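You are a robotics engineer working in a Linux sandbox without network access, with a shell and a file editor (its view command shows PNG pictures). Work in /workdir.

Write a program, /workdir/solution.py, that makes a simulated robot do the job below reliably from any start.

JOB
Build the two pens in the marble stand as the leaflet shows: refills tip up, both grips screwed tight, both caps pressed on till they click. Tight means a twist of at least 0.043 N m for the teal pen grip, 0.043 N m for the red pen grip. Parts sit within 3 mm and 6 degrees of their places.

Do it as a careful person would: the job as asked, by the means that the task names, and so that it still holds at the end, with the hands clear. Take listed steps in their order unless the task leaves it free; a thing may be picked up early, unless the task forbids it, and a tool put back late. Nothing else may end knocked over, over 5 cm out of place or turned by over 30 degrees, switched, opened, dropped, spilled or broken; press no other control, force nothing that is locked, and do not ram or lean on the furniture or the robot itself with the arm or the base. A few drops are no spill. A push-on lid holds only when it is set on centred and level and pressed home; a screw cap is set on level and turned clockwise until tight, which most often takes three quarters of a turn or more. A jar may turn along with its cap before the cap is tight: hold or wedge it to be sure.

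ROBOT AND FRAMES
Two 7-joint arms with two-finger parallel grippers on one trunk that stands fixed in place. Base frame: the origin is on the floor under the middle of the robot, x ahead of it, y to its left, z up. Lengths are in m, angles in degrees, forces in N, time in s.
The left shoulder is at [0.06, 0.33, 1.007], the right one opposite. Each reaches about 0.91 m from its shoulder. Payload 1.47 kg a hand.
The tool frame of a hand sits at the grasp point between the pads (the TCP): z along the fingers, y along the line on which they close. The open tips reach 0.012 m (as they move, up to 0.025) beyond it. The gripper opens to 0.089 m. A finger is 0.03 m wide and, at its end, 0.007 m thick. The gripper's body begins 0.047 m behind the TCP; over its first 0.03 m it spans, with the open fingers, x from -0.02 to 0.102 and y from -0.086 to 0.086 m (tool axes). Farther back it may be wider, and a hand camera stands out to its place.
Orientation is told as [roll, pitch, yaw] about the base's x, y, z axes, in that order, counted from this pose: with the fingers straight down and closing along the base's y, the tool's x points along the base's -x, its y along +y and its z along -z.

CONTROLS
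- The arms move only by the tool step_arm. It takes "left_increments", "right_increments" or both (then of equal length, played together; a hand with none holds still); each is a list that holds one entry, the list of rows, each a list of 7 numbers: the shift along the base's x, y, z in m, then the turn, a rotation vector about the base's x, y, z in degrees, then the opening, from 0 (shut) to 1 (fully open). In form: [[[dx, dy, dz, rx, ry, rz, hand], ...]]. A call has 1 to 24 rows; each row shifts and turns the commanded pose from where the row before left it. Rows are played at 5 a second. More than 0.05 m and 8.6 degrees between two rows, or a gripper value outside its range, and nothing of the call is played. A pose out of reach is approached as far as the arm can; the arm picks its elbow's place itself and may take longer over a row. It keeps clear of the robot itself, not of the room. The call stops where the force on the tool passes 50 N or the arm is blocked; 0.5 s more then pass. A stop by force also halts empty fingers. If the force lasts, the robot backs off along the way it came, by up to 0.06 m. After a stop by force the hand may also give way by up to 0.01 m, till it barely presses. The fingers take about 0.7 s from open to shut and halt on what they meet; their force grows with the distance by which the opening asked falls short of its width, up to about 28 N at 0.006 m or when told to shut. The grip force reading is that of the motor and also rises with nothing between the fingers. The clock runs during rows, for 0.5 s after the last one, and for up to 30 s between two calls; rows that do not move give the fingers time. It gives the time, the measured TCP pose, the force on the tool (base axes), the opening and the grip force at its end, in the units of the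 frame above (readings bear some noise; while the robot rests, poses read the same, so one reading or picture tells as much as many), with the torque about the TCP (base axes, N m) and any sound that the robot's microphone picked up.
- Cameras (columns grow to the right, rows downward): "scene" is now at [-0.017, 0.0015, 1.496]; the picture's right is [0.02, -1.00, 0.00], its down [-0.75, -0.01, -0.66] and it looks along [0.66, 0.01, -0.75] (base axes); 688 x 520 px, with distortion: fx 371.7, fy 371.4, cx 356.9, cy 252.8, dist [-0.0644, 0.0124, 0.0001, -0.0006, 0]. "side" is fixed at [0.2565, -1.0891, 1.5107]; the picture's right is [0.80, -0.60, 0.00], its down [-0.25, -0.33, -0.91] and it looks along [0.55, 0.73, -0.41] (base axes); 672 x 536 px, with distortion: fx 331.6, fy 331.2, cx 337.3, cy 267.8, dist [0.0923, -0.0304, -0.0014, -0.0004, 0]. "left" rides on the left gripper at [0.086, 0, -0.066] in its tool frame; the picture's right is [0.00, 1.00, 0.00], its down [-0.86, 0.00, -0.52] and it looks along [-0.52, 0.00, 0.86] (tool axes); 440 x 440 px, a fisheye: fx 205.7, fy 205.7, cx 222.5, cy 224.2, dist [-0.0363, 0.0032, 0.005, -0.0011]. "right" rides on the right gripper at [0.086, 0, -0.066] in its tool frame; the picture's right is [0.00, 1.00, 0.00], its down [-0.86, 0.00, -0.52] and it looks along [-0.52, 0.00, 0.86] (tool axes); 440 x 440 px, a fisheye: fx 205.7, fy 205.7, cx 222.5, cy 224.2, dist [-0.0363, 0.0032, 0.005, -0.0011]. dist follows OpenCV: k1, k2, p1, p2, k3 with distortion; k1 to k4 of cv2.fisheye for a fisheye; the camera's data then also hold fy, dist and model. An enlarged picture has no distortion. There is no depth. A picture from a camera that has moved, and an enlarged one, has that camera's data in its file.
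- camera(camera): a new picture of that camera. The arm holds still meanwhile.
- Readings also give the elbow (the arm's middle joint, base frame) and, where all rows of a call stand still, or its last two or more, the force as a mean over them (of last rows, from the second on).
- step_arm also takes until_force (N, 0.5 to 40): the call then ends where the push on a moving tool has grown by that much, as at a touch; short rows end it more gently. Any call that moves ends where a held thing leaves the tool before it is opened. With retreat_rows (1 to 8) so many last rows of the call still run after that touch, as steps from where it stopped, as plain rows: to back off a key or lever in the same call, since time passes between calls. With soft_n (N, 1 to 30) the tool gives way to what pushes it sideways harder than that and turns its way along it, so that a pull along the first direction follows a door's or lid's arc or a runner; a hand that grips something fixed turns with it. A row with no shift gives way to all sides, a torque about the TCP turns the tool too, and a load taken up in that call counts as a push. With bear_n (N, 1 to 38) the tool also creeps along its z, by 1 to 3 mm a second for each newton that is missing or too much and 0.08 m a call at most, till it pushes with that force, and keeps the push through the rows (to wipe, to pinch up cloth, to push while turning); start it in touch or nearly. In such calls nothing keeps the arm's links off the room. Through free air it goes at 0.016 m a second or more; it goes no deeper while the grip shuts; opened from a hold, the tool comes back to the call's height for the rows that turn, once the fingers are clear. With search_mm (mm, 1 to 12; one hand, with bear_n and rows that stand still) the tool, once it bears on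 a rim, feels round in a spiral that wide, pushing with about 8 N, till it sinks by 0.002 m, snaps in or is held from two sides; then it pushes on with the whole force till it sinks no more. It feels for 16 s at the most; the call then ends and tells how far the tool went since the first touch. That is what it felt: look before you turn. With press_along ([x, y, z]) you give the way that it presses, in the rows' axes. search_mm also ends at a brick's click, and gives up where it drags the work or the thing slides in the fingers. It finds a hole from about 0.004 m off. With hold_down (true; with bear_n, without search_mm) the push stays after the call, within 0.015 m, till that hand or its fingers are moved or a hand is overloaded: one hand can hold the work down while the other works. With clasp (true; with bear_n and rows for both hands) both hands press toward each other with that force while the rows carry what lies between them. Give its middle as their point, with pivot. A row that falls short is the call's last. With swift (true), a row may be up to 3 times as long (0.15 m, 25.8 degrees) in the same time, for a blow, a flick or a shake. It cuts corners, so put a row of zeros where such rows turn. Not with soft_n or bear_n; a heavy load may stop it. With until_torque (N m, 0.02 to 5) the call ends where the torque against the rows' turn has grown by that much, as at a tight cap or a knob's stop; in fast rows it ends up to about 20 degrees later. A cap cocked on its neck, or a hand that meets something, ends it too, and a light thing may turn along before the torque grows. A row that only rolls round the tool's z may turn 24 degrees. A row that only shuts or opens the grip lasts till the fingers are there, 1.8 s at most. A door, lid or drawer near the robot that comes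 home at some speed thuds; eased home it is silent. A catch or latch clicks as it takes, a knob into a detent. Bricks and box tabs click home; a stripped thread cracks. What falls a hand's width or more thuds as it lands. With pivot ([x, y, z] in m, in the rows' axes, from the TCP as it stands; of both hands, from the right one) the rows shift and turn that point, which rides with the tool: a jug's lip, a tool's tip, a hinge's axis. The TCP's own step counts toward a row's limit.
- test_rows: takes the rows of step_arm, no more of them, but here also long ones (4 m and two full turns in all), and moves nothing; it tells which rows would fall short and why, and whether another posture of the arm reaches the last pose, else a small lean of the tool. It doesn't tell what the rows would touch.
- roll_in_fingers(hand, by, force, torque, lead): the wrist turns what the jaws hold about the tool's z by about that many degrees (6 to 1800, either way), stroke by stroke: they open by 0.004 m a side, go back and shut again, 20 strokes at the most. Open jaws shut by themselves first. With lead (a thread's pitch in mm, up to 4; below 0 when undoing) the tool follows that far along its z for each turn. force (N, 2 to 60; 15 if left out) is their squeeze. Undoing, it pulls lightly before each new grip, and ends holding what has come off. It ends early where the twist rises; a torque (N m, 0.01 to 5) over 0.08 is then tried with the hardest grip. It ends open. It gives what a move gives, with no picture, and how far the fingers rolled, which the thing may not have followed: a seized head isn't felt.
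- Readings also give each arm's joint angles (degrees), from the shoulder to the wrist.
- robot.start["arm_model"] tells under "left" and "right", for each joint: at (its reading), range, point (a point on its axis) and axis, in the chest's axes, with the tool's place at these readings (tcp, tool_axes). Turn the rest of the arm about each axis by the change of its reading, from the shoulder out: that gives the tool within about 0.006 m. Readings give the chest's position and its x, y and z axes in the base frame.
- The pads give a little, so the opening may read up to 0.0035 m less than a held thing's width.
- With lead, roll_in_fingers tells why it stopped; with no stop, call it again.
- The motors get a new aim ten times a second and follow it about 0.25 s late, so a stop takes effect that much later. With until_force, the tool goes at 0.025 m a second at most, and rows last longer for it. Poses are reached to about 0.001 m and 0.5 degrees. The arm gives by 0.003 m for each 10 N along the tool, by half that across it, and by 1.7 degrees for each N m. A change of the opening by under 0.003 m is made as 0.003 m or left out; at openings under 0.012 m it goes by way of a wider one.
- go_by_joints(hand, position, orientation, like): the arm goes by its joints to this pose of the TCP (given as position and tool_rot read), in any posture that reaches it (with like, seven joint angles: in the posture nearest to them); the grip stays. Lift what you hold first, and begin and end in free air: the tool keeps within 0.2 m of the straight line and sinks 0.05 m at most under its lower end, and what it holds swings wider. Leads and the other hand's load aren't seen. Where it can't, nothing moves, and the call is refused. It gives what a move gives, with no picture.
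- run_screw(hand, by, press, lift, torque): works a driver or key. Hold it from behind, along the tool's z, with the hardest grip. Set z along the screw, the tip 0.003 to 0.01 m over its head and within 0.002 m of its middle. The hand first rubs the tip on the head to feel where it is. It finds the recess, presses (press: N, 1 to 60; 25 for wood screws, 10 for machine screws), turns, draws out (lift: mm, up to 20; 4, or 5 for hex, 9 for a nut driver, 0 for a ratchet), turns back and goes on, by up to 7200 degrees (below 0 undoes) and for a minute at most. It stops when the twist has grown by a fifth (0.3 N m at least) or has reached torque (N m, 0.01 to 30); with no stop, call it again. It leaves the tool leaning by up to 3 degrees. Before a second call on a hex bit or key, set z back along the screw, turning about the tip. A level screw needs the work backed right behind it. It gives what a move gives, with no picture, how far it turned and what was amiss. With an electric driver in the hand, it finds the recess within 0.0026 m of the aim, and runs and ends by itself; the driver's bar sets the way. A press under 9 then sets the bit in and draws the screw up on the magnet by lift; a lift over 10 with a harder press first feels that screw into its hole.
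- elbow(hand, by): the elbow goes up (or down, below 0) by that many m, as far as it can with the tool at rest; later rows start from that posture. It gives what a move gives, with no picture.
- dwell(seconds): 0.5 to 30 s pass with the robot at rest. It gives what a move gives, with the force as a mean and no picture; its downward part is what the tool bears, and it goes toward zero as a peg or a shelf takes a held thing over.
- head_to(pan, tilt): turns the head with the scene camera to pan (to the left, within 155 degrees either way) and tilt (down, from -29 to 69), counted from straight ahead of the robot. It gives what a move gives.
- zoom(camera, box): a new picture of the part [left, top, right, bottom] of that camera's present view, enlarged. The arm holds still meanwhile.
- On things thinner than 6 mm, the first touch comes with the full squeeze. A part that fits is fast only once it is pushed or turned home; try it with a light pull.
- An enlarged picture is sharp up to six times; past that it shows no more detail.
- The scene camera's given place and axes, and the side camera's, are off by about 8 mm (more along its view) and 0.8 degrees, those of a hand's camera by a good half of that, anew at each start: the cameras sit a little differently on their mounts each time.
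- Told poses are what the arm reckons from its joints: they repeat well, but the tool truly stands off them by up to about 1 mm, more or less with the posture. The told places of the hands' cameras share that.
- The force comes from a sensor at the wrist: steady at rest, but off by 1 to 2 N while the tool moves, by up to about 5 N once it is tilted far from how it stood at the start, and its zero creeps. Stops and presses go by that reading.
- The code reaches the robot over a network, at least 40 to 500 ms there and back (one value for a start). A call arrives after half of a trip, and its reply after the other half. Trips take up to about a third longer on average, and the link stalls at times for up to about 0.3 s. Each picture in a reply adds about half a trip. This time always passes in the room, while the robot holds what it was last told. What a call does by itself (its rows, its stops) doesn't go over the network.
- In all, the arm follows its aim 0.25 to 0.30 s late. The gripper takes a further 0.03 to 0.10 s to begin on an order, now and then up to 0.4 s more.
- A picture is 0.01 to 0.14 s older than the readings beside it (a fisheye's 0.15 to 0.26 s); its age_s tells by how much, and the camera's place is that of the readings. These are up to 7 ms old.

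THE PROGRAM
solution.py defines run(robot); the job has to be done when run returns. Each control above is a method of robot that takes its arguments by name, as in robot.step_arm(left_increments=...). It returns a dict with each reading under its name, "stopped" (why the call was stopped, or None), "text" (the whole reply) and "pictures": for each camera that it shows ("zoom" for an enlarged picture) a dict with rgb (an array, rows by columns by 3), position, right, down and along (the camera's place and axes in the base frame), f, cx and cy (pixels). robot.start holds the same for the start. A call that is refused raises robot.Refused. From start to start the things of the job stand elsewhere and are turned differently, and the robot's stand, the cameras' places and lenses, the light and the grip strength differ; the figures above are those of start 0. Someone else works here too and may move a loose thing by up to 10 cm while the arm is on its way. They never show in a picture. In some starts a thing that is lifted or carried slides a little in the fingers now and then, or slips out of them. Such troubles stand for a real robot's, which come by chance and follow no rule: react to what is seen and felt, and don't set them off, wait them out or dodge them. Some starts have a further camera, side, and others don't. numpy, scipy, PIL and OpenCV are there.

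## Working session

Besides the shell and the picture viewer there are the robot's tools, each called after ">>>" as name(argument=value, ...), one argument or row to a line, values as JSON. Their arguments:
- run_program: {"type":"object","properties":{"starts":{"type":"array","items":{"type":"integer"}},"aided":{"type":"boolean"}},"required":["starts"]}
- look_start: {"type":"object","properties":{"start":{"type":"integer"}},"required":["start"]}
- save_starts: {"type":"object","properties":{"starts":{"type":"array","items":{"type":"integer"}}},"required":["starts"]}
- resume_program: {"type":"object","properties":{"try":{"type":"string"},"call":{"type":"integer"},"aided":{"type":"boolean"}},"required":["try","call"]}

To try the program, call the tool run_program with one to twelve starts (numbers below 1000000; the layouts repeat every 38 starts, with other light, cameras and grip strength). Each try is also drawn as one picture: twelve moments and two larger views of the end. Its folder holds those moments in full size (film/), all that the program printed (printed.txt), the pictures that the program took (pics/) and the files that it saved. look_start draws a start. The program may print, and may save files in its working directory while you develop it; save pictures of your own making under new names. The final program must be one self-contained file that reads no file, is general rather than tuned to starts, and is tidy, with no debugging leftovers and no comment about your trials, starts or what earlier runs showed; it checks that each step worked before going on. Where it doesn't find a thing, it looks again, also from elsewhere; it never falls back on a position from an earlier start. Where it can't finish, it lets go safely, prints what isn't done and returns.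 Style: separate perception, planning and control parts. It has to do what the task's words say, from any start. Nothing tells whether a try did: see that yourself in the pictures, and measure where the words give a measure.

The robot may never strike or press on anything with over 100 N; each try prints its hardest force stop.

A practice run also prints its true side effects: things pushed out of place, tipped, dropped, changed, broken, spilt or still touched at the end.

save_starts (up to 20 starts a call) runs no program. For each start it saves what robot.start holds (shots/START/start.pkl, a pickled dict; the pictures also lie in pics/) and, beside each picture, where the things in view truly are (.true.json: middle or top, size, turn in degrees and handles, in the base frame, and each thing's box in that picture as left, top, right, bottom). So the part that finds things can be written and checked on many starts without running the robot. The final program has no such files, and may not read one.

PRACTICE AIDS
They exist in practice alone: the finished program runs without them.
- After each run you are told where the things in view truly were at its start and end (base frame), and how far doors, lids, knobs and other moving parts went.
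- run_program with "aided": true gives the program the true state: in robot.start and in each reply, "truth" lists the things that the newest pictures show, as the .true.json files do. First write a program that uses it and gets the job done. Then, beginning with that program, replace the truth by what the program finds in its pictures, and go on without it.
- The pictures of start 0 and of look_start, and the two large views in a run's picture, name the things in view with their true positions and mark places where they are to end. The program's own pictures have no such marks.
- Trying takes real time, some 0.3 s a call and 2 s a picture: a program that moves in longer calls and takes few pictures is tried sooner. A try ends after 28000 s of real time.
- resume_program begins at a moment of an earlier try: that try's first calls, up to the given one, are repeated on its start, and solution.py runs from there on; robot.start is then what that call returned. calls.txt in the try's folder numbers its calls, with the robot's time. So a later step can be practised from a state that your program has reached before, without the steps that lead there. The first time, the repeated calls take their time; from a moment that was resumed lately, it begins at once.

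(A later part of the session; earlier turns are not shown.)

```bash
cd /workdir; cat src/30_v* src/45_c*
```

```text
# ======================================================================================
# Perception: pictures and the fitting of shapes to their edges
# ======================================================================================

def sample(image, pixels):
    """Bilinear samples of an image at pixels of any leading shape; zero outside."""
    flat = np.asarray(pixels, np.float32).reshape(-1, 2)
    padded = np.zeros((-(-len(flat) // 1024) * 1024, 2), np.float32)
    padded[:len(flat)] = flat
    values = cv2.remap(image, padded.reshape(-1, 1024, 2), None, cv2.INTER_LINEAR)
    return values.reshape(len(padded), -1)[:len(flat)].reshape(*np.shape(pixels)[:-1], -1)


class View:
    """An undistorted picture from a hand camera, with the camera's and the tool's poses."""

    def __init__(self, rgb, f, centre, camera, tool, opening):
        self.rgb, self.f, self.centre = rgb.astype(np.float32), f, np.array(centre)
        self.camera, self.tool, self.opening = camera, tool, opening
        self.size = np.array(rgb.shape[1::-1])
        self._slopes = {}

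    def project(self, points):
        local = (points - self.camera.p) @ self.camera.R
        return self.centre + self.f * local[..., :2] / np.maximum(local[..., 2:], 1e-3)

    def at_height(self, pixels, height):
        plane = (np.asarray(pixels, float) - self.centre) / self.f
        rays = np.concatenate([plane, np.ones_like(plane[..., :1])], -1) @ self.camera.R.T
        return self.camera.p + rays * (height - self.camera.p[2]) / rays[..., 2:]

    def pixel_size(self, point):
        return float((point - self.camera.p) @ self.camera.axis / self.f)

    @cached_property
    def tints(self):
        """For each colour that matters, how much each pixel has it, from 0 to 1."""
        smooth = cv2.GaussianBlur(self.rgb, (0, 0), 0.8)
        r, g, b = np.moveaxis(smooth / (smooth.max(axis=2, keepdims=True) + 12), 2, 0)
        return {'teal': ramp(np.minimum(g, b) - r - 0.6 * abs(g - b), 0.15, 0.35),
                'red': ramp(r - np.maximum(g, b) - 1.2 * np.maximum(g - b, 0), 0.12, 0.32),
                'blue': ramp(b - np.maximum(r, g) - np.maximum(g - r, 0), 0.08, 0.22),
                'gold': ramp(np.minimum(r, g) - b, 0.15, 0.40),
                'wood': ramp(np.minimum(r - g, g - b), 0.03, 0.08) * ramp(g, 0.5, 0.6)}

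    def slopes(self, blur):
        """Colour gradients along columns and rows, scaled so that a step reads as its height."""
        if blur not in self._slopes:
            smooth = cv2.GaussianBlur(np.sqrt(self.rgb + 4), (0, 0), blur)
            gain = 2.5 * np.hypot(blur, 1.0) / 8
            self._slopes[blur] = [gain * cv2.Sobel(smooth, cv2.CV_32F, *d) for d in ((1, 0), (0, 1))]
        return self._slopes[blur]

    def contrast(self, pixels, normals, blur):
        """Colour steps across and along the edges that have these normals."""
        return steps_across(*(sample(slope, pixels) for slope in self.slopes(blur)), normals)

    def normals(self, points, tangents):
        along = unit(self.project(points + 1e-4 * tangents) - self.project(points))
        return along[..., ::-1] * [1, -1]

    def shows(self, points, solids=()):
        """Which points lie in the picture, hidden neither by the hand nor by (shape, pose)s."""
        pixels = self.project(points)
        seen = np.all((pixels > 3) & (pixels < self.size - 4), axis=-1)
        toward_eye = unit(self.camera.p - points)[:, None]
        steps = np.r_[np.arange(0.0006, 0.012, 0.0006), np.arange(0.012, 0.14, 0.002)]
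        rays = points[:, None] + steps[:, None] * toward_eye
        for shape, pose in solids:
            local = pose.inverse(rays)
            near = np.all((local > shape.skin.min(axis=0)) & (local < shape.skin.max(axis=0)), axis=-1)
            near[near] = shape.contains(local[near])
            seen &= ~near.any(axis=1)
        steps = np.arange(0.04, 0.17, 0.003)
        before = steps < np.linalg.norm(points - self.camera.p, axis=-1)[:, None] + 0.001
        rays = self.tool.inverse(self.camera.p - steps[:, None] * toward_eye)
        gaps = box_distances(rays, gripper_boxes(self.opening)[:7])
        return seen & ~((gaps.min(axis=-1) < 0.0008) & before).any(axis=1)


def steps_across(gx, gy, normals):
    nx, ny = (normals[..., k:k + 1].astype(np.float32) for k in (0, 1))
    return np.linalg.norm(gx * nx + gy * ny, axis=-1), np.linalg.norm(gy * nx - gx * ny, axis=-1)


def edge_merit(across, along):
    """From 0 to 1: how clearly there is an edge that runs the expected way."""
    return np.maximum(across - 1.5 * along, 0) / (across + 1.0)


@dataclass(frozen=True)
class Freedom:
    """A way in which a pose is uncertain: a shift along, or a turn about, a direction."""
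    direction: np.ndarray
    span: float             # how far to search, to both sides; zero leaves it to the refinement
    sigma: float            # the expected error
    pivot: np.ndarray = None


def shifts(span, sigma=None):
    return [Freedom(d, span, sigma or span) for d in (EX, EY)]


def along_sight(view, point, span, sigma):
    return Freedom(unit(point - view.camera.p), span, sigma)


def displace(points, freedoms, amounts):
    """Points moved by rows of amounts, one for each freedom: turns first, then shifts."""
    amounts = np.atleast_2d(amounts)
    moved = np.broadcast_to(points, (len(amounts),) + points.shape)
    shift = np.zeros((len(amounts), 3))
    for freedom, amount in zip(freedoms, amounts.T):
        if freedom.pivot is None:
            shift += np.outer(amount, freedom.direction)
        elif amount.any():
            rotations = turn(np.outer(amount, freedom.direction))
            moved = freedom.pivot + (moved - freedom.pivot) @ rotations.transpose(0, 2, 1)
    return moved + shift[:, None]


def displaced_pose(pose, freedoms, amounts):
    frame = displace(pose(np.vstack([np.zeros(3), np.eye(3)])), freedoms, amounts)[0]
    return Pose(frame[0], (frame[1:] - frame[0]).T)


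@dataclass
class Fit:
    pose: Pose
    quality: float          # the share of the expected edges that were found
    matches: list           # for each view: (view, points in the shape's frame, pixels, normals)


def visible_edges(view, shape, pose, solids):
    points, tangents = shape.edges(pose.inverse(view.camera.p), max(0.0006, 2 * view.pixel_size(pose.p)))
    points, tangents = pose(points), tangents @ pose.R.T
    seen = view.shows(points, [(shape, pose), *solids])
    return points[seen], view.normals(points[seen], tangents[seen])


def visible_paint(view, shape, pose, colour, solids):
    bands = [(tint, pose(points)) for tint, points in shape.paint(pose.inverse(view.camera.p), colour)]
    seen = [(tint, points[view.shows(points, solids)]) for tint, points in bands if tint]
    return [(tint, points) for tint, points in seen if len(points)]


def tint_of(views, shape, pose, colour, solids=()):
    """From 0 to 1: how well the worst of a part's coloured bands shows its colour."""
    values = {}
    for view in views:
        for tint, points in visible_paint(view, shape, pose, colour, solids):
            values.setdefault(tint, []).extend(sample(view.tints[tint], view.project(points)))
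    return float(min(map(np.mean, values.values()), default=0.0 if shape.painted else 1.0))


def search_grid(views, points, freedoms):
    """A grid over the freedoms' spans, and its pitch in pixels."""
    moves = [max(np.linalg.norm(view.project(displace(points, [f], [f.span])[0]) - view.project(points), axis=1).max()
                 for view in views) for f in freedoms]
    pitch = 2.0
    while np.prod([2 * np.round(move / pitch) + 1 for move in moves]) > 9000:
        pitch += 0.5
    counts = [int(np.round(move / pitch)) for move in moves]
    axes = [np.arange(-count, count + 1) * f.span / max(count, 1) for f, count in zip(freedoms, counts)]
    return np.array(list(itertools.product(*axes))), pitch


def search_pose(views, shape, guess, freedoms, solids, colour):
    """The best pose on a grid over the freedoms' spans, and the grid's pitch in pixels."""
    edges = [(view, *visible_edges(view, shape, guess, solids)) for view in views]
    edges = [(view, points[::1 + len(points) // 120], normals[::1 + len(points) // 120])
             for view, points, normals in edges if len(points) >= 8]
    if not edges:
        return guess, 3.0
    grid, pitch = search_grid([view for view, _, _ in edges], edges[0][1], freedoms)
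    scores = -0.01 * ((grid / [f.sigma for f in freedoms]) ** 2).sum(axis=1)
    for view, points, normals in edges:
        paint = visible_paint(view, shape, guess, colour, solids) if colour else ()
        for first in range(0, len(grid), 2000):
            chunk = slice(first, first + 2000)
            pixels = view.project(displace(points, freedoms, grid[chunk]))
            scores[chunk] += edge_merit(*view.contrast(pixels, normals, max(1.2, 0.5 * pitch))).mean(axis=1)
            for tint, painted in paint:
                pixels = view.project(displace(painted, freedoms, grid[chunk]))
                scores[chunk] += 0.4 / len(paint) * sample(view.tints[tint], pixels).mean(axis=(1, 2))
    return displaced_pose(guess, freedoms, grid[np.argmax(scores)]), pitch


def match_edges(view, points, normals, reach):
    """For each edge point the pixel of a clear step within reach, and whether there is one."""
    offsets = np.arange(-reach - 1, reach + 1.01, 0.5)
    pixels = view.project(points)
    across, along = view.contrast(pixels[:, None] + offsets[:, None] * normals[:, None], normals[:, None], 1.0)
    middle = across[:, 1:-1]
    peaks = (middle >= across[:, :-2]) & (middle > across[:, 2:]) & (middle > 1.5 * along[:, 1:-1]) & (middle > 0.45)
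    merit = peaks * np.sqrt(middle) * np.exp(-0.5 * (offsets[1:-1] / reach) ** 2)
    best, rows = merit.argmax(axis=1), np.arange(len(points))
    before, peak, after = (across[rows, best + k] for k in range(3))
    refined = offsets[best + 1] + 0.25 * (before - after) / np.minimum(before - 2 * peak + after, -1e-6)
    found = merit[rows, best] > 0
    return pixels + np.where(found, refined, 0)[:, None] * normals, found


def fit_shape(views, shape, guess, freedoms, solids=(), colour=None):
    """Fits a shape's edges to the views: a grid search, then a robust refinement."""
    pose, pitch = search_pose(views, shape, guess, freedoms, solids, colour)
    sigmas = np.array([f.sigma for f in freedoms])
    so_far = np.zeros(len(freedoms))
    fit = Fit(pose, 0.0, [])
    for reach in (pitch + 1.5, 2.5, 2.0):
        matches, expected = [], 0
        for view in views:
            points, normals = visible_edges(view, shape, pose, solids)
            expected += len(points)
            if len(points):
                pixels, found = match_edges(view, points, normals, reach)
                matches.append((view, points[found], pixels[found], normals[found]))
        if sum(len(match[1]) for match in matches) < 12:
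            return Fit(pose, 0.0, [])
        here = [f if f.pivot is None else replace(f, pivot=pose(guess.inverse(f.pivot))) for f in freedoms]

        def misses(x):
            return np.vstack([(view.project(displace(points, here, x * sigmas)[0]) - pixels) * normals
                              for view, points, pixels, normals in matches]).sum(axis=1)

        def residuals(x):
            miss = misses(x)
            return np.r_[miss / (1 + miss ** 2) ** 0.25, 3 * (x + so_far)]

        x = least_squares(residuals, np.zeros(len(freedoms)), max_nfev=10).x
        local = [(view, pose.inverse(points), pixels, normals) for view, points, pixels, normals in matches]
        pose, so_far = displaced_pose(pose, here, x * sigmas), so_far + x
        fit = Fit(pose, float((abs(misses(x)) < 1.5).sum() / max(expected, 24)), local)
    return fit


def calibrate_camera(fits, felt=None):
    """Solves for the camera's offset on its mount from views of fixed things at one height.

    fits holds one list of Fits for each thing, all made with the same, uncorrected mount;
    felt is the things' height, if a touch has told it.
    Gives the correction in the camera's frame, the things' places and the scatter in pixels."""
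    def unpack(x):
        places = [np.r_[x[7 + 2 * k:9 + 2 * k], x[6]] * 0.001 + start for k, start in enumerate(starts)]
        return Pose(x[:3] * 0.001, turn(x[3:6])), places

    def residuals(x):
        correction, places = unpack(x)
        rows = []
        for place, thing in zip(places, fits):
            for fit in thing:
                view, points, pixels, normals = fit.matches[0]
                local = (view.camera @ correction).inverse(Pose(place, fit.pose.R)(points))
                miss = ((view.centre + view.f * local[:, :2] / local[:, 2:] - pixels) * normals).sum(axis=1)
                common = normals @ np.linalg.lstsq(normals, miss, rcond=None)[0]
                rows.append((miss - common + 0.12 * common) / np.sqrt(len(miss)) / 0.15)
        return np.concatenate(rows + [x[:3] / 8, x[3:6] / 0.6, x[6:7] / (0.1 if felt else 100)])

    height = felt or np.mean([fit.pose.p[2] for thing in fits for fit in thing])
    starts = [np.r_[np.mean([fit.pose.p[:2] for fit in thing], axis=0), height] for thing in fits]
    solution = least_squares(residuals, np.zeros(7 + 2 * len(fits)))
    return (*unpack(solution.x), float(np.sqrt(2 * solution.cost / sum(map(len, fits)))))


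# ======================================================================================
# Perception: measuring from close by
# ======================================================================================

def find_sockets(view, stand):
    """Fits of both sockets in one view of a camera that may be a little off its told place."""
    freedoms = shifts(0.016) + [along_sight(view, stand.at(STAND_TOP), 0.02, 0.02), Freedom(UP, 0, 3, stand.p)]
    stand = fit_shape([view], STAND, stand, freedoms).pose
    guesses = [stand @ upright(SOCKET_PLACES[colour] + STAND_TOP * UP) for colour in COLOURS]
    return [fit_shape([view], SOCKET, guess, shifts(0.003, 0.008) + [along_sight(view, guess.p, 0.006, 0.02)])
            for guess in guesses]


def refind(view, scene, part, span):
    """The pose of a loose part that is about where it was last seen, or None."""
    kind, others = part.kind, scene.solids([part])
    shape = BARREL_TOP if kind is BARRELS and part.stands else kind.shape
    colour = None if part.stands else 'blue' if kind is REFILLS else part.colour

    def fit_at_height(guess):
        spin = [Freedom(UP, 6, 8, guess.at(shape.length / 2))] if kind is BARRELS or not part.stands else []
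        return fit_shape([view], shape, guess, shifts(span) + [Freedom(UP, 0, 0.0004)] + spin, others, colour)

    fit = fit_at_height(part.pose)
    if not part.stands:
        middle = fit.pose.at(shape.length / 2)
        leaning = fit_shape([view], shape, fit.pose, shifts(0.001, 0.003) + [
            along_sight(view, middle, 0.008, 0.006), Freedom(UP, 0, 5, middle),
            Freedom(unit(np.cross(UP, fit.pose.axis)), 24, 15, middle)], others, colour)
        if leaning.quality > fit.quality + 0.06 and not leaning.pose.near(fit.pose, 0.005, 5):
            fit = best_fit([fit, fit_at_height(resting(scene, kind, leaning.pose))], -1)
        fit = leaning if leaning.quality > max(fit.quality + 0.2, 0.7) else fit
    coloured = part.stands or not part.colour or tint_of([view], shape, fit.pose, colour, others) > 0.15
    return fit.pose if fit.quality > 0.5 and coloured else None


def find_in_hand(views, kind, guess, solids):
    """The pose of a held, upright part, which may have slid or swung between the pads."""
    tool = views[0].tool
    across, forward = tool.R[:, 1], unit(np.cross(UP, tool.R[:, 1]))
    pivot = guess.at(guess.inverse(tool.at(0.012))[2])
    swinging = 2.0 if kind.shape.length > 0.04 else 0.5
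    always = [Freedom(across, 0.0012, 0.001), Freedom(forward, 0, 0.5, pivot)]
    always += [Freedom(UP, 0, 2, pivot)] if kind is BARRELS else []
    colour = 'blue' if kind is REFILLS else None
    firm, slid = (fit_shape(views, kind.shape, guess, always + freedoms, solids, colour) for freedoms in (
        [Freedom(forward, 0.0015, 0.002), Freedom(UP, 0, 0.0002), Freedom(across, swinging, swinging, pivot)],
        [Freedom(forward, 0.003, 0.002), Freedom(UP, 0.012, 0.006), Freedom(across, 8, 5, pivot)]))
    moved = not slid.pose.near(firm.pose, 0.0025, 2) and slid.quality > firm.quality + 0.09
    fit = slid if moved or firm.quality < 0.45 else firm
    return fit.pose if fit.quality > 0.45 else None


def find_pen(view, scene, colour, feature, solids):
    """Where a pen's axis passes through its socket, its barrel's top or its ring, or None."""
    height = {SOCKET: STAND_TOP - SOCKET_FLOOR, BARREL_TOP: 0.0, RING: RINGS.seat}[feature]
    guess = scene.in_pen(colour, height)
    own = [part for part in scene.pens[colour] if part.kind.shape.body == feature.body]
    freedoms = shifts(0.004) + [Freedom(UP, 0, 0.0003)]
    freedoms += [Freedom(UP, 4, 4, guess.p)] if feature is BARREL_TOP else []
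    fit = fit_shape([view], feature, guess, freedoms, scene.solids(own) + list(solids))
    return fit.pose.p - height * UP if fit.quality > 0.45 else None


def find_top_part(view, scene, part):
    """The foot of the top part of a pen, which leans as far as its socket lets it, or None."""
    fit = fit_shape([view], part.kind.shape, part.pose, shifts(0.004) + [Freedom(UP, 0, 0.0004)], scene.solids([part]))
    return fit.pose.p if fit.quality > 0.45 else None


def find_on_pen(view, scene, colour, kind):
    """How high the foot of a part stands in a pen, or None if it isn't seen there."""
    feature = {BARRELS: SOCKET, RINGS: BARREL_TOP, REFILLS: BARREL_TOP}.get(kind, RING)
    expected = scene.in_pen(colour, kind.seat)
    own = [part for part in scene.pens[colour] if part.kind is kind]
    floor = find_pen(view, scene, colour, feature, [] if own else [(kind.shape, expected)])
    if floor is None:
        return None
    guess = Pose(floor + (kind.seat + 0.003) * UP, expected.R)
    sideways = unit(np.cross(UP, guess.p - view.camera.p))
    freedoms = [Freedom(UP, 0.007, 0.02), Freedom(sideways, 0.001, 0.001)]
    freedoms += [Freedom(UP, 4, 4, guess.p)] if kind is BARRELS else []
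    fit = fit_shape([view], kind.shape, guess, freedoms, scene.solids(own))
    return fit.pose.p[2] - floor[2] if fit.quality > 0.56 else None


def find_clip(view, cap, colour):
    """The heading of the clip of an upright cap; if none is seen, it is on the far side."""
    toward_eye = heading(view.camera.p - cap.p)
    options = []
    for yaw in toward_eye + np.arange(-110, 111, 2):
        pose = upright(cap.p, yaw)
        points, normals = visible_edges(view, CLIP, pose, ())
        bar = pose([(CLIP_BAR.high[0], 0, z) for z in np.linspace(0.016, 0.040, 12)])
        tints = [sample(view.tints[tint], view.project(bar)).mean() for tint in (colour, 'wood')]
        if len(points) > 12:
            merit = edge_merit(*view.contrast(view.project(points), normals, 1.2)).mean()
            options.append((0.4 * tints[0] - 0.2 * tints[1] - merit, pose))
    cost, pose = cheapest(options)
    return fit_shape([view], CLIP, pose, [Freedom(UP, 0, 4, pose.p)]).pose.yaw if cost < -0.6 else toward_eye + 180
```

```bash
cd /workdir; cat src/40_s*
```

```text
# ======================================================================================
# Perception: finding things on the table
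# ======================================================================================

PITCH = 0.001               # what a pixel of an overhead view covers on the table


def overhead_view(tiles, low, high, table):
    """Joins pictures from one place into a white-balanced one that looks straight down."""
    eye = tiles[0].camera.p
    columns, rows = np.round((np.array(high) - low)[::-1] / PITCH).astype(int)
    view = View(np.zeros((rows, columns, 3)), (eye[2] - table) / PITCH, (np.array(high) - eye[:2])[::-1] / PITCH,
                Pose(eye, np.array([-EY, -EX, -UP]).T), tiles[0].tool, tiles[0].opening)
    ground = view.at_height(np.dstack(np.meshgrid(np.arange(columns), np.arange(rows))), table)
    total = np.zeros((rows, columns, 1), np.float32)
    for tile in tiles:
        pixels = tile.project(ground)
        inside = np.minimum(pixels - 1, tile.size - 2 - pixels).min(axis=2, keepdims=True)
        weight = (ramp(inside, 0, 30) ** 2 * (tile.f / 500) ** 4).astype(np.float32)
        rgb = sample(tile.rgb, pixels)
        shared = ((weight > 0) & (total > 0))[..., 0]
        if shared.sum() > 200:
            rgb *= np.median((view.rgb[shared] + 1) / (rgb[shared] + 1), axis=0)
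        total += weight
        view.rgb += (rgb - view.rgb) * weight / np.maximum(total, 1e-12)
    colours = view.rgb[total[..., 0] > 0][::7]
    for _ in range(2):
        greyish = np.ptp(colours, axis=1) / (colours.max(axis=1) + 1)
        gain = 130 / np.median(colours[greyish <= np.percentile(greyish, 60)], axis=0)
        colours, view.rgb = colours * gain, view.rgb * gain.astype(np.float32)
    return view


def peaks(scores, count, floor, spacing):
    """Pixels of the highest local maxima."""
    highest = cv2.dilate(scores, np.ones((spacing, spacing), np.uint8))
    rows, columns = np.nonzero((scores >= highest) & (scores > floor))
    return np.c_[columns, rows][np.argsort(-scores[rows, columns])[:count]]


def annulus(inner, outer):
    reach = np.arange(-int(outer) - 1, int(outer) + 2)
    radius = np.hypot(*np.meshgrid(reach, reach))
    kernel = ((radius >= inner) & (radius <= outer)).astype(np.float32)
    return kernel / kernel.sum()


def disc(width):
    return cv2.getStructuringElement(cv2.MORPH_ELLIPSE, (2 * int(width / 2 / PITCH) + 1,) * 2)


def cover(view, solids, grow=0.003):
    """Which pixels these (shape, pose)s fill."""
    mask = np.zeros(view.rgb.shape[:2], np.uint8)
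    for shape, pose in solids:
        points = LEAFLET_SHEET if shape is LEAFLET else shape.skin
        cv2.fillConvexPoly(mask, cv2.convexHull(view.project(pose(points)).astype(np.int32)), 1)
    return cv2.dilate(mask, disc(2 * grow)) > 0


def blobs(mask, least):
    """The pixels of each connected patch of at least so many, the largest first."""
    count, labels, stats, _ = cv2.connectedComponentsWithStats(mask.astype(np.uint8))
    order = [k for k in np.argsort(-stats[:, cv2.CC_STAT_AREA]) if k and stats[k, cv2.CC_STAT_AREA] >= least]
    return [np.argwhere(labels == k)[:, ::-1].astype(np.float32) for k in order[:8]]


def best_fit(fits, floor):
    return max((fit for fit in fits if fit.quality > floor), key=lambda fit: fit.quality, default=None)


def joint_quality(fits):
    """One rating for fits of the same thing in several views, of which the best counts most."""
    qualities = [fit.quality for fit in fits]
    return 0.7 * max(qualities) + 0.3 * np.mean(qualities)


def find_stand(views, table):
    """The stand's pose, from a teal and a red collar that lie the right way apart."""
    fits = []
    for view in views:
        scale = 1 / view.pixel_size(np.r_[view.camera.p[:2], table + STAND_TOP])
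        collars = []
        for colour in COLOURS:
            inner, outer = (cv2.filter2D(view.tints[colour], -1, annulus(a * scale, b * scale))
                            for a, b in ((0.010, 0.014), (0.017, 0.021)))
            collars.append(view.at_height(peaks(inner - outer, 3, 0.25, 15), table + STAND_TOP))
        for teal, red in itertools.product(*collars):
            if abs(apart(teal, red) - 0.090) < 0.012:
                guess = upright((teal + red) / 2 - STAND_TOP * UP, heading(teal - red) - 90)
                fits.append(fit_shape([view], STAND, guess, shifts(0.004) + [
                    along_sight(view, guess.p, 0.03, 0.03), Freedom(UP, 3, 5, guess.p)]))
    fit = best_fit(fits, 0.5)
    return fit and fit.pose


def find_leaflet(views, stand):
    """The leaflet that stands behind the stand."""
    guess = stand @ upright([0.10, 0.02, 0])
    fit = fit_shape(views, LEAFLET, guess, [Freedom(stand.R[:, 0], 0.05, 0.07), Freedom(stand.R[:, 1], 0.1, 0.15),
                                            Freedom(UP, 15, 25, guess.p)], [(STAND, stand)])
    return fit.pose if fit.quality > 0.5 else None


def find_slab(views, shape, table, solids):
    """A wooden rack or board, from a patch of wood of about its size."""
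    block = shape.body[0]
    area = np.prod((np.array(block.high) - block.low)[:2]) / PITCH ** 2
    fits = []
    for view in views:
        wood = (view.tints['wood'] > 0.5) & (view.rgb.max(axis=2) > 130)
        wood |= view.tints['teal'] + view.tints['red'] > 0.5
        wood = cv2.morphologyEx((wood & ~cover(view, solids)).astype(np.uint8), cv2.MORPH_CLOSE, disc(0.011))
        for pixels in blobs(cv2.morphologyEx(wood, cv2.MORPH_OPEN, disc(0.045)), 0.45 * area):
            middle, _, angle = cv2.minAreaRect(pixels)
            place = view.at_height(middle, table + block.high[2]) - block.high[2] * UP
            known = any(apart(place, fit.pose.p) < 0.02 and fit.quality > 0.7 for fit in fits)
            if len(pixels) < 1.8 * area and not known:
                for yaw in (wrap(-angle, 180), wrap(90 - angle, 180)):
                    fits.append(fit_shape(views, shape, upright(place, yaw),
                                          shifts(0.016, 0.03) + [Freedom(UP, 6, 12, place)], solids))
    fit = best_fit(fits, 0.6)
    return fit and fit.pose


def ring_places(view, hidden):
    """Pixels round which the edges run in a circle as wide as a ring."""
    gx, gy = view.slopes(1.0)
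    radius = RING_BAND.r0 / PITCH
    scores = np.zeros(view.rgb.shape[:2], np.float32)
    for angle in range(0, 180, 15):
        normal = level(angle)[:2]
        merit = edge_merit(*steps_across(gx, gy, normal))
        for reach in (-radius, radius, -0.78 * radius, 0.78 * radius):
            scores += cv2.warpAffine(merit, np.c_[np.eye(2), reach * normal], tuple(view.size)) / 48
    return peaks(scores * ~hidden, 4, 0.22, 13)


def colour_patches(view, colour, hidden, least):
    """The pixels of each patch of a colour."""
    mask = ((view.tints[colour] > 0.5) & ~hidden).astype(np.uint8)
    return blobs(cv2.morphologyEx(mask, cv2.MORPH_CLOSE, disc(0.007)), least)


def share_explained(view, patch, kind, pose):
    """How much of a patch of colour a part in this pose accounts for."""
    columns, rows = patch.T.astype(int)
    return cover(view, [(Shape(kind.shape.painted[0][:1]), pose)], 0.002)[rows, columns].mean()


def taken_up(scene, view):
    """The pixels of an overhead view that are off the table or show something known."""
    parts = [(shape, pose) for shape, pose in scene.solids() if shape not in (STAND, RACK, BOARD)]
    collars = [(SOCKET, scene.in_pen(colour, STAND_TOP - SOCKET_FLOOR)) for colour in COLOURS]
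    return cover(view, parts + collars + ([(LEAFLET, scene.leaflet)] if scene.leaflet else []))


def resting(scene, kind, pose):
    """The pose, set on what the part rests on if it is about level with that, or has sunk into it."""
    middle = pose.at(kind.shape.length / 2)
    if pose.stands:
        lift = scene.support(middle) - pose.p[2]
        return pose.shifted(lift * UP) if abs(lift) < 0.004 else pose
    lower_end = pose.at(0 if pose.axis[2] > 0 else kind.shape.length)
    lift, end_lift = (scene.support(point) + kind.radius - point[2] for point in (middle, lower_end))
    if abs(pose.axis[2]) < 0.13 and -0.005 < lift < 0.01:
        return pose.turned(swing(pose.axis, pose.axis * [1, 1, 0]), middle).shifted(lift * UP)
    return pose.shifted(end_lift * UP) if 0 < end_lift < 0.01 else pose


def fit_loose(views, kind, colour, guess, solids):
    """Fits a part in the first view, and then its height and slope in all views. Each view
    rates the fit by itself, as the cameras agree only to a millimetre."""
    middle = guess.at(kind.shape.length / 2)
    spin = [] if guess.stands and kind is not BARRELS else [Freedom(UP, 16, 20, middle)]
    pose = fit_shape(views[:1], kind.shape, guess, shifts(0.006, 0.01) + spin, solids, colour).pose
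    middle = pose.at(kind.shape.length / 2)
    ray = unit(middle - views[0].camera.p)
    freedoms = shifts(0.001, 0.003) + [Freedom(ray, 0.014, 0.012)]
    if not guess.stands:
        freedoms += [Freedom(UP, 0, 5, middle), Freedom(unit(np.cross(ray, pose.axis)), 20, 20, middle)]
    pose = fit_shape(views, kind.shape, pose, freedoms, solids, colour).pose
    return Fit(pose, joint_quality([fit_shape([view], kind.shape, pose, shifts(0.0015), solids) for view in views]), [])


def supports_at(scene, view, pixel):
    """The heights of all that a low thing which shows at this pixel may rest on."""
    place = view.at_height(pixel, scene.table + 0.015)
    return sorted({scene.support(place + reach * level(angle))
                   for reach in (0.01, 0.022) for angle in range(0, 360, 45)})


def guesses_for(scene, kind, view, patch):
    """Yields ways in which a part may lie or stand so that its colour shows as this patch."""
    band, _ = kind.shape.painted[0]
    pixel, direction = patch.mean(axis=0), np.r_[np.linalg.eigh(np.cov(patch.T))[1][::-1, 1], 0]
    along, on_a_flat = (band.z0 + band.z1) / 2, upright(np.zeros(3), 90 if kind is BARRELS else 0)
    for support in supports_at(scene, view, pixel):
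        for axis in (direction, -direction):
            yield lying(view.at_height(pixel, support + kind.radius) - along * axis, axis) @ on_a_flat
        yield upright(view.at_height(pixel, support + along) - along * UP)


def convincing(kind, fit, tint):
    """Whether a fit will do. A ring has no colour to bear it out, and any straight edge is like a lying refill."""
    if kind is RINGS:
        return fit.quality > (0.78 if fit.pose.stands else 0.72)
    return fit.quality > 0.48 and tint > (0.55 if kind is REFILLS and not fit.pose.stands else 0.2)


def identify(scene, views, colour, candidates, explained):
    """The best of the (kind, guess) candidates as a Part, or None if none of them fits."""
    options = []
    for kind, guess in candidates:
        fit = fit_loose(views, kind, colour, guess, scene.solids())
        tint = tint_of(views, kind.shape, fit.pose, colour, scene.solids())
        part = Part(kind, colour if kind.coloured else None, resting(scene, kind, fit.pose))
        if convincing(kind, fit, tint) and part.middle[2] > scene.table:
            options.append((-fit.quality - 0.5 * tint - explained(kind, fit.pose), part))
    best = cheapest(options)


def find_racked(scene, views):
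    """The parts that stand in the rack."""
    slots = [Part(kind, None, scene.rack @ upright([kind.slot[0], y, kind.slot[1]]))
             for kind in KINDS if kind.slot for y in RACK_COLUMNS]
    found = []
    for part in slots:
        shape = part.kind.shape
        solids = scene.solids() + [(other.kind.shape, other.pose) for other in slots if other is not part]
        fits = [fit_shape([view], shape, part.pose, shifts(0.002, 0.003), solids) for view in views]
        tints = {colour: max(tint_of([view], shape, fit.pose, colour, solids) for view, fit in zip(views, fits))
                 for colour in COLOURS}
        colour = max(tints, key=tints.get) if part.kind.coloured else None
        if joint_quality(fits) > 0.6 and scene.missing(part.kind, colour) > 0:
            found.append(Part(part.kind, colour, part.pose))
    return found


def ring_guesses(scene, view):
    """Yields lists of ways in which a ring may lie flat, or else stand on its rim, at one place."""
    half = RING.length / 2
    holes = [(RING, scene.rack @ upright([kind.slot[0], y, RACK_BLOCK.high[2] - half]))
             for kind in (BARRELS, GRIPS) for y in RACK_COLUMNS if scene.rack]
    for pixel in ring_places(view, taken_up(scene, view) | cover(view, holes, 0)):
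        yield [upright(view.at_height(pixel, z + half) - half * UP) for z in supports_at(scene, view, pixel)]
    wooden = [(shape, pose) for shape, pose in scene.fixtures() if shape is not STAND]
    for patch in colour_patches(view, 'gold', taken_up(scene, view) | cover(view, wooden), 15):
        if np.ptp(patch, axis=0).max() < 0.028 / PITCH:
            pixel = patch.mean(axis=0)
            middles = [view.at_height(pixel, z + RINGS.radius) for z in supports_at(scene, view, pixel)]
            axes = [level(heading(view.camera.p - middles[0]) + angle) for angle in range(-75, 90, 30)]
            yield [lying(middle - half * axis, axis) for middle in middles for axis in axes]


def refill_guesses(scene, view):
    """Yields lists of ways in which a refill may lie or stand with its blue plug at one place."""
    for patch in colour_patches(view, 'blue', taken_up(scene, view), 6):
        fits = []
        for guess in guesses_for(scene, REFILLS, view, patch):
            spin = [] if guess.stands else [Freedom(UP, 95, 1e4, guess.at(PLUG.z1 / 2))]
            fits.append(fit_shape([view], REFILL, guess, shifts(0.003) + spin, scene.solids()))
        yield [fit.pose for fit in sorted(fits, key=lambda fit: -fit.quality)[:2] if fit.quality > 0.4]


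def find_loose(scene, view, close_up):
    """Adds the missing parts that an overhead view shows to the scene."""
    def add(colour, candidates, reach, explained=lambda kind, pose: 0):
        places = [guess.at(kind.shape.length / 2) for kind, guess in candidates]
        if places and all(apart(places[0], part.middle) > 0.01 for part in scene.loose):
            part = identify(scene, close_up(places[0], reach), colour, candidates, explained)
            scene.loose += [part] if part else []

    for colour in COLOURS:
        for patch in colour_patches(view, colour, taken_up(scene, view), 60):
            kinds = [kind for kind in KINDS if kind.coloured and scene.missing(kind, colour) > 0]
            candidates = [(kind, guess) for kind in kinds for guess in guesses_for(scene, kind, view, patch)]
            longest = max((kind.shape.length for kind in kinds), default=0)
            add(colour, candidates, longest / 2 + 0.015, partial(share_explained, view, patch))
    for kind, colour, reach, places in ((RINGS, None, 0.024, ring_guesses), (REFILLS, 'blue', 0.075, refill_guesses)):
        for guesses in places(scene, view) if scene.missing(kind) > 0 else ():
            add(colour, [(kind, guess) for guess in guesses], reach)
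            if scene.missing(kind) <= 0:
                break


def follow_stand(scene, views, close_up):
    """Notes where the stand is now, should it have been moved."""
    scene.loose, scene.rack, scene.board = [], None, None
    if max(fit_shape([view], STAND, scene.stand, shifts(0.002), scene.solids()).quality for view in views) > 0.5:
        return
    stand = find_stand(views, scene.table)
    if not stand:
        raise Trouble('the stand was not found')
    scene.move_stand(upright([*stand.p[:2], scene.table], stand.yaw))
    scene.move_stand(fit_shape(close_up(stand.at(STAND_TOP), 0.09), STAND, scene.stand,
                               shifts(0.008) + [Freedom(UP, 2, 3, scene.stand.p)], scene.solids()).pose)


def survey(scene, views, close_up):
    """Finds the stand, leaflet, rack, board and loose parts anew in overhead views.

    close_up(place, reach) gives enlarged views of a place, the steepest first."""
    follow_stand(scene, views, close_up)
    scene.leaflet = find_leaflet(views, scene.stand) or scene.leaflet
    known = [(STAND, scene.stand)] + ([(LEAFLET, scene.leaflet)] if scene.leaflet else [])
    scene.rack = find_slab(views, RACK, scene.table, known)
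    scene.board = find_slab(views, BOARD, scene.table, known + ([(RACK, scene.rack)] if scene.rack else []))
    if scene.rack:
        scene.loose += find_racked(scene, close_up(scene.rack.at(0.06), 0.09))
    for view in views:
        find_loose(scene, view, close_up)
```

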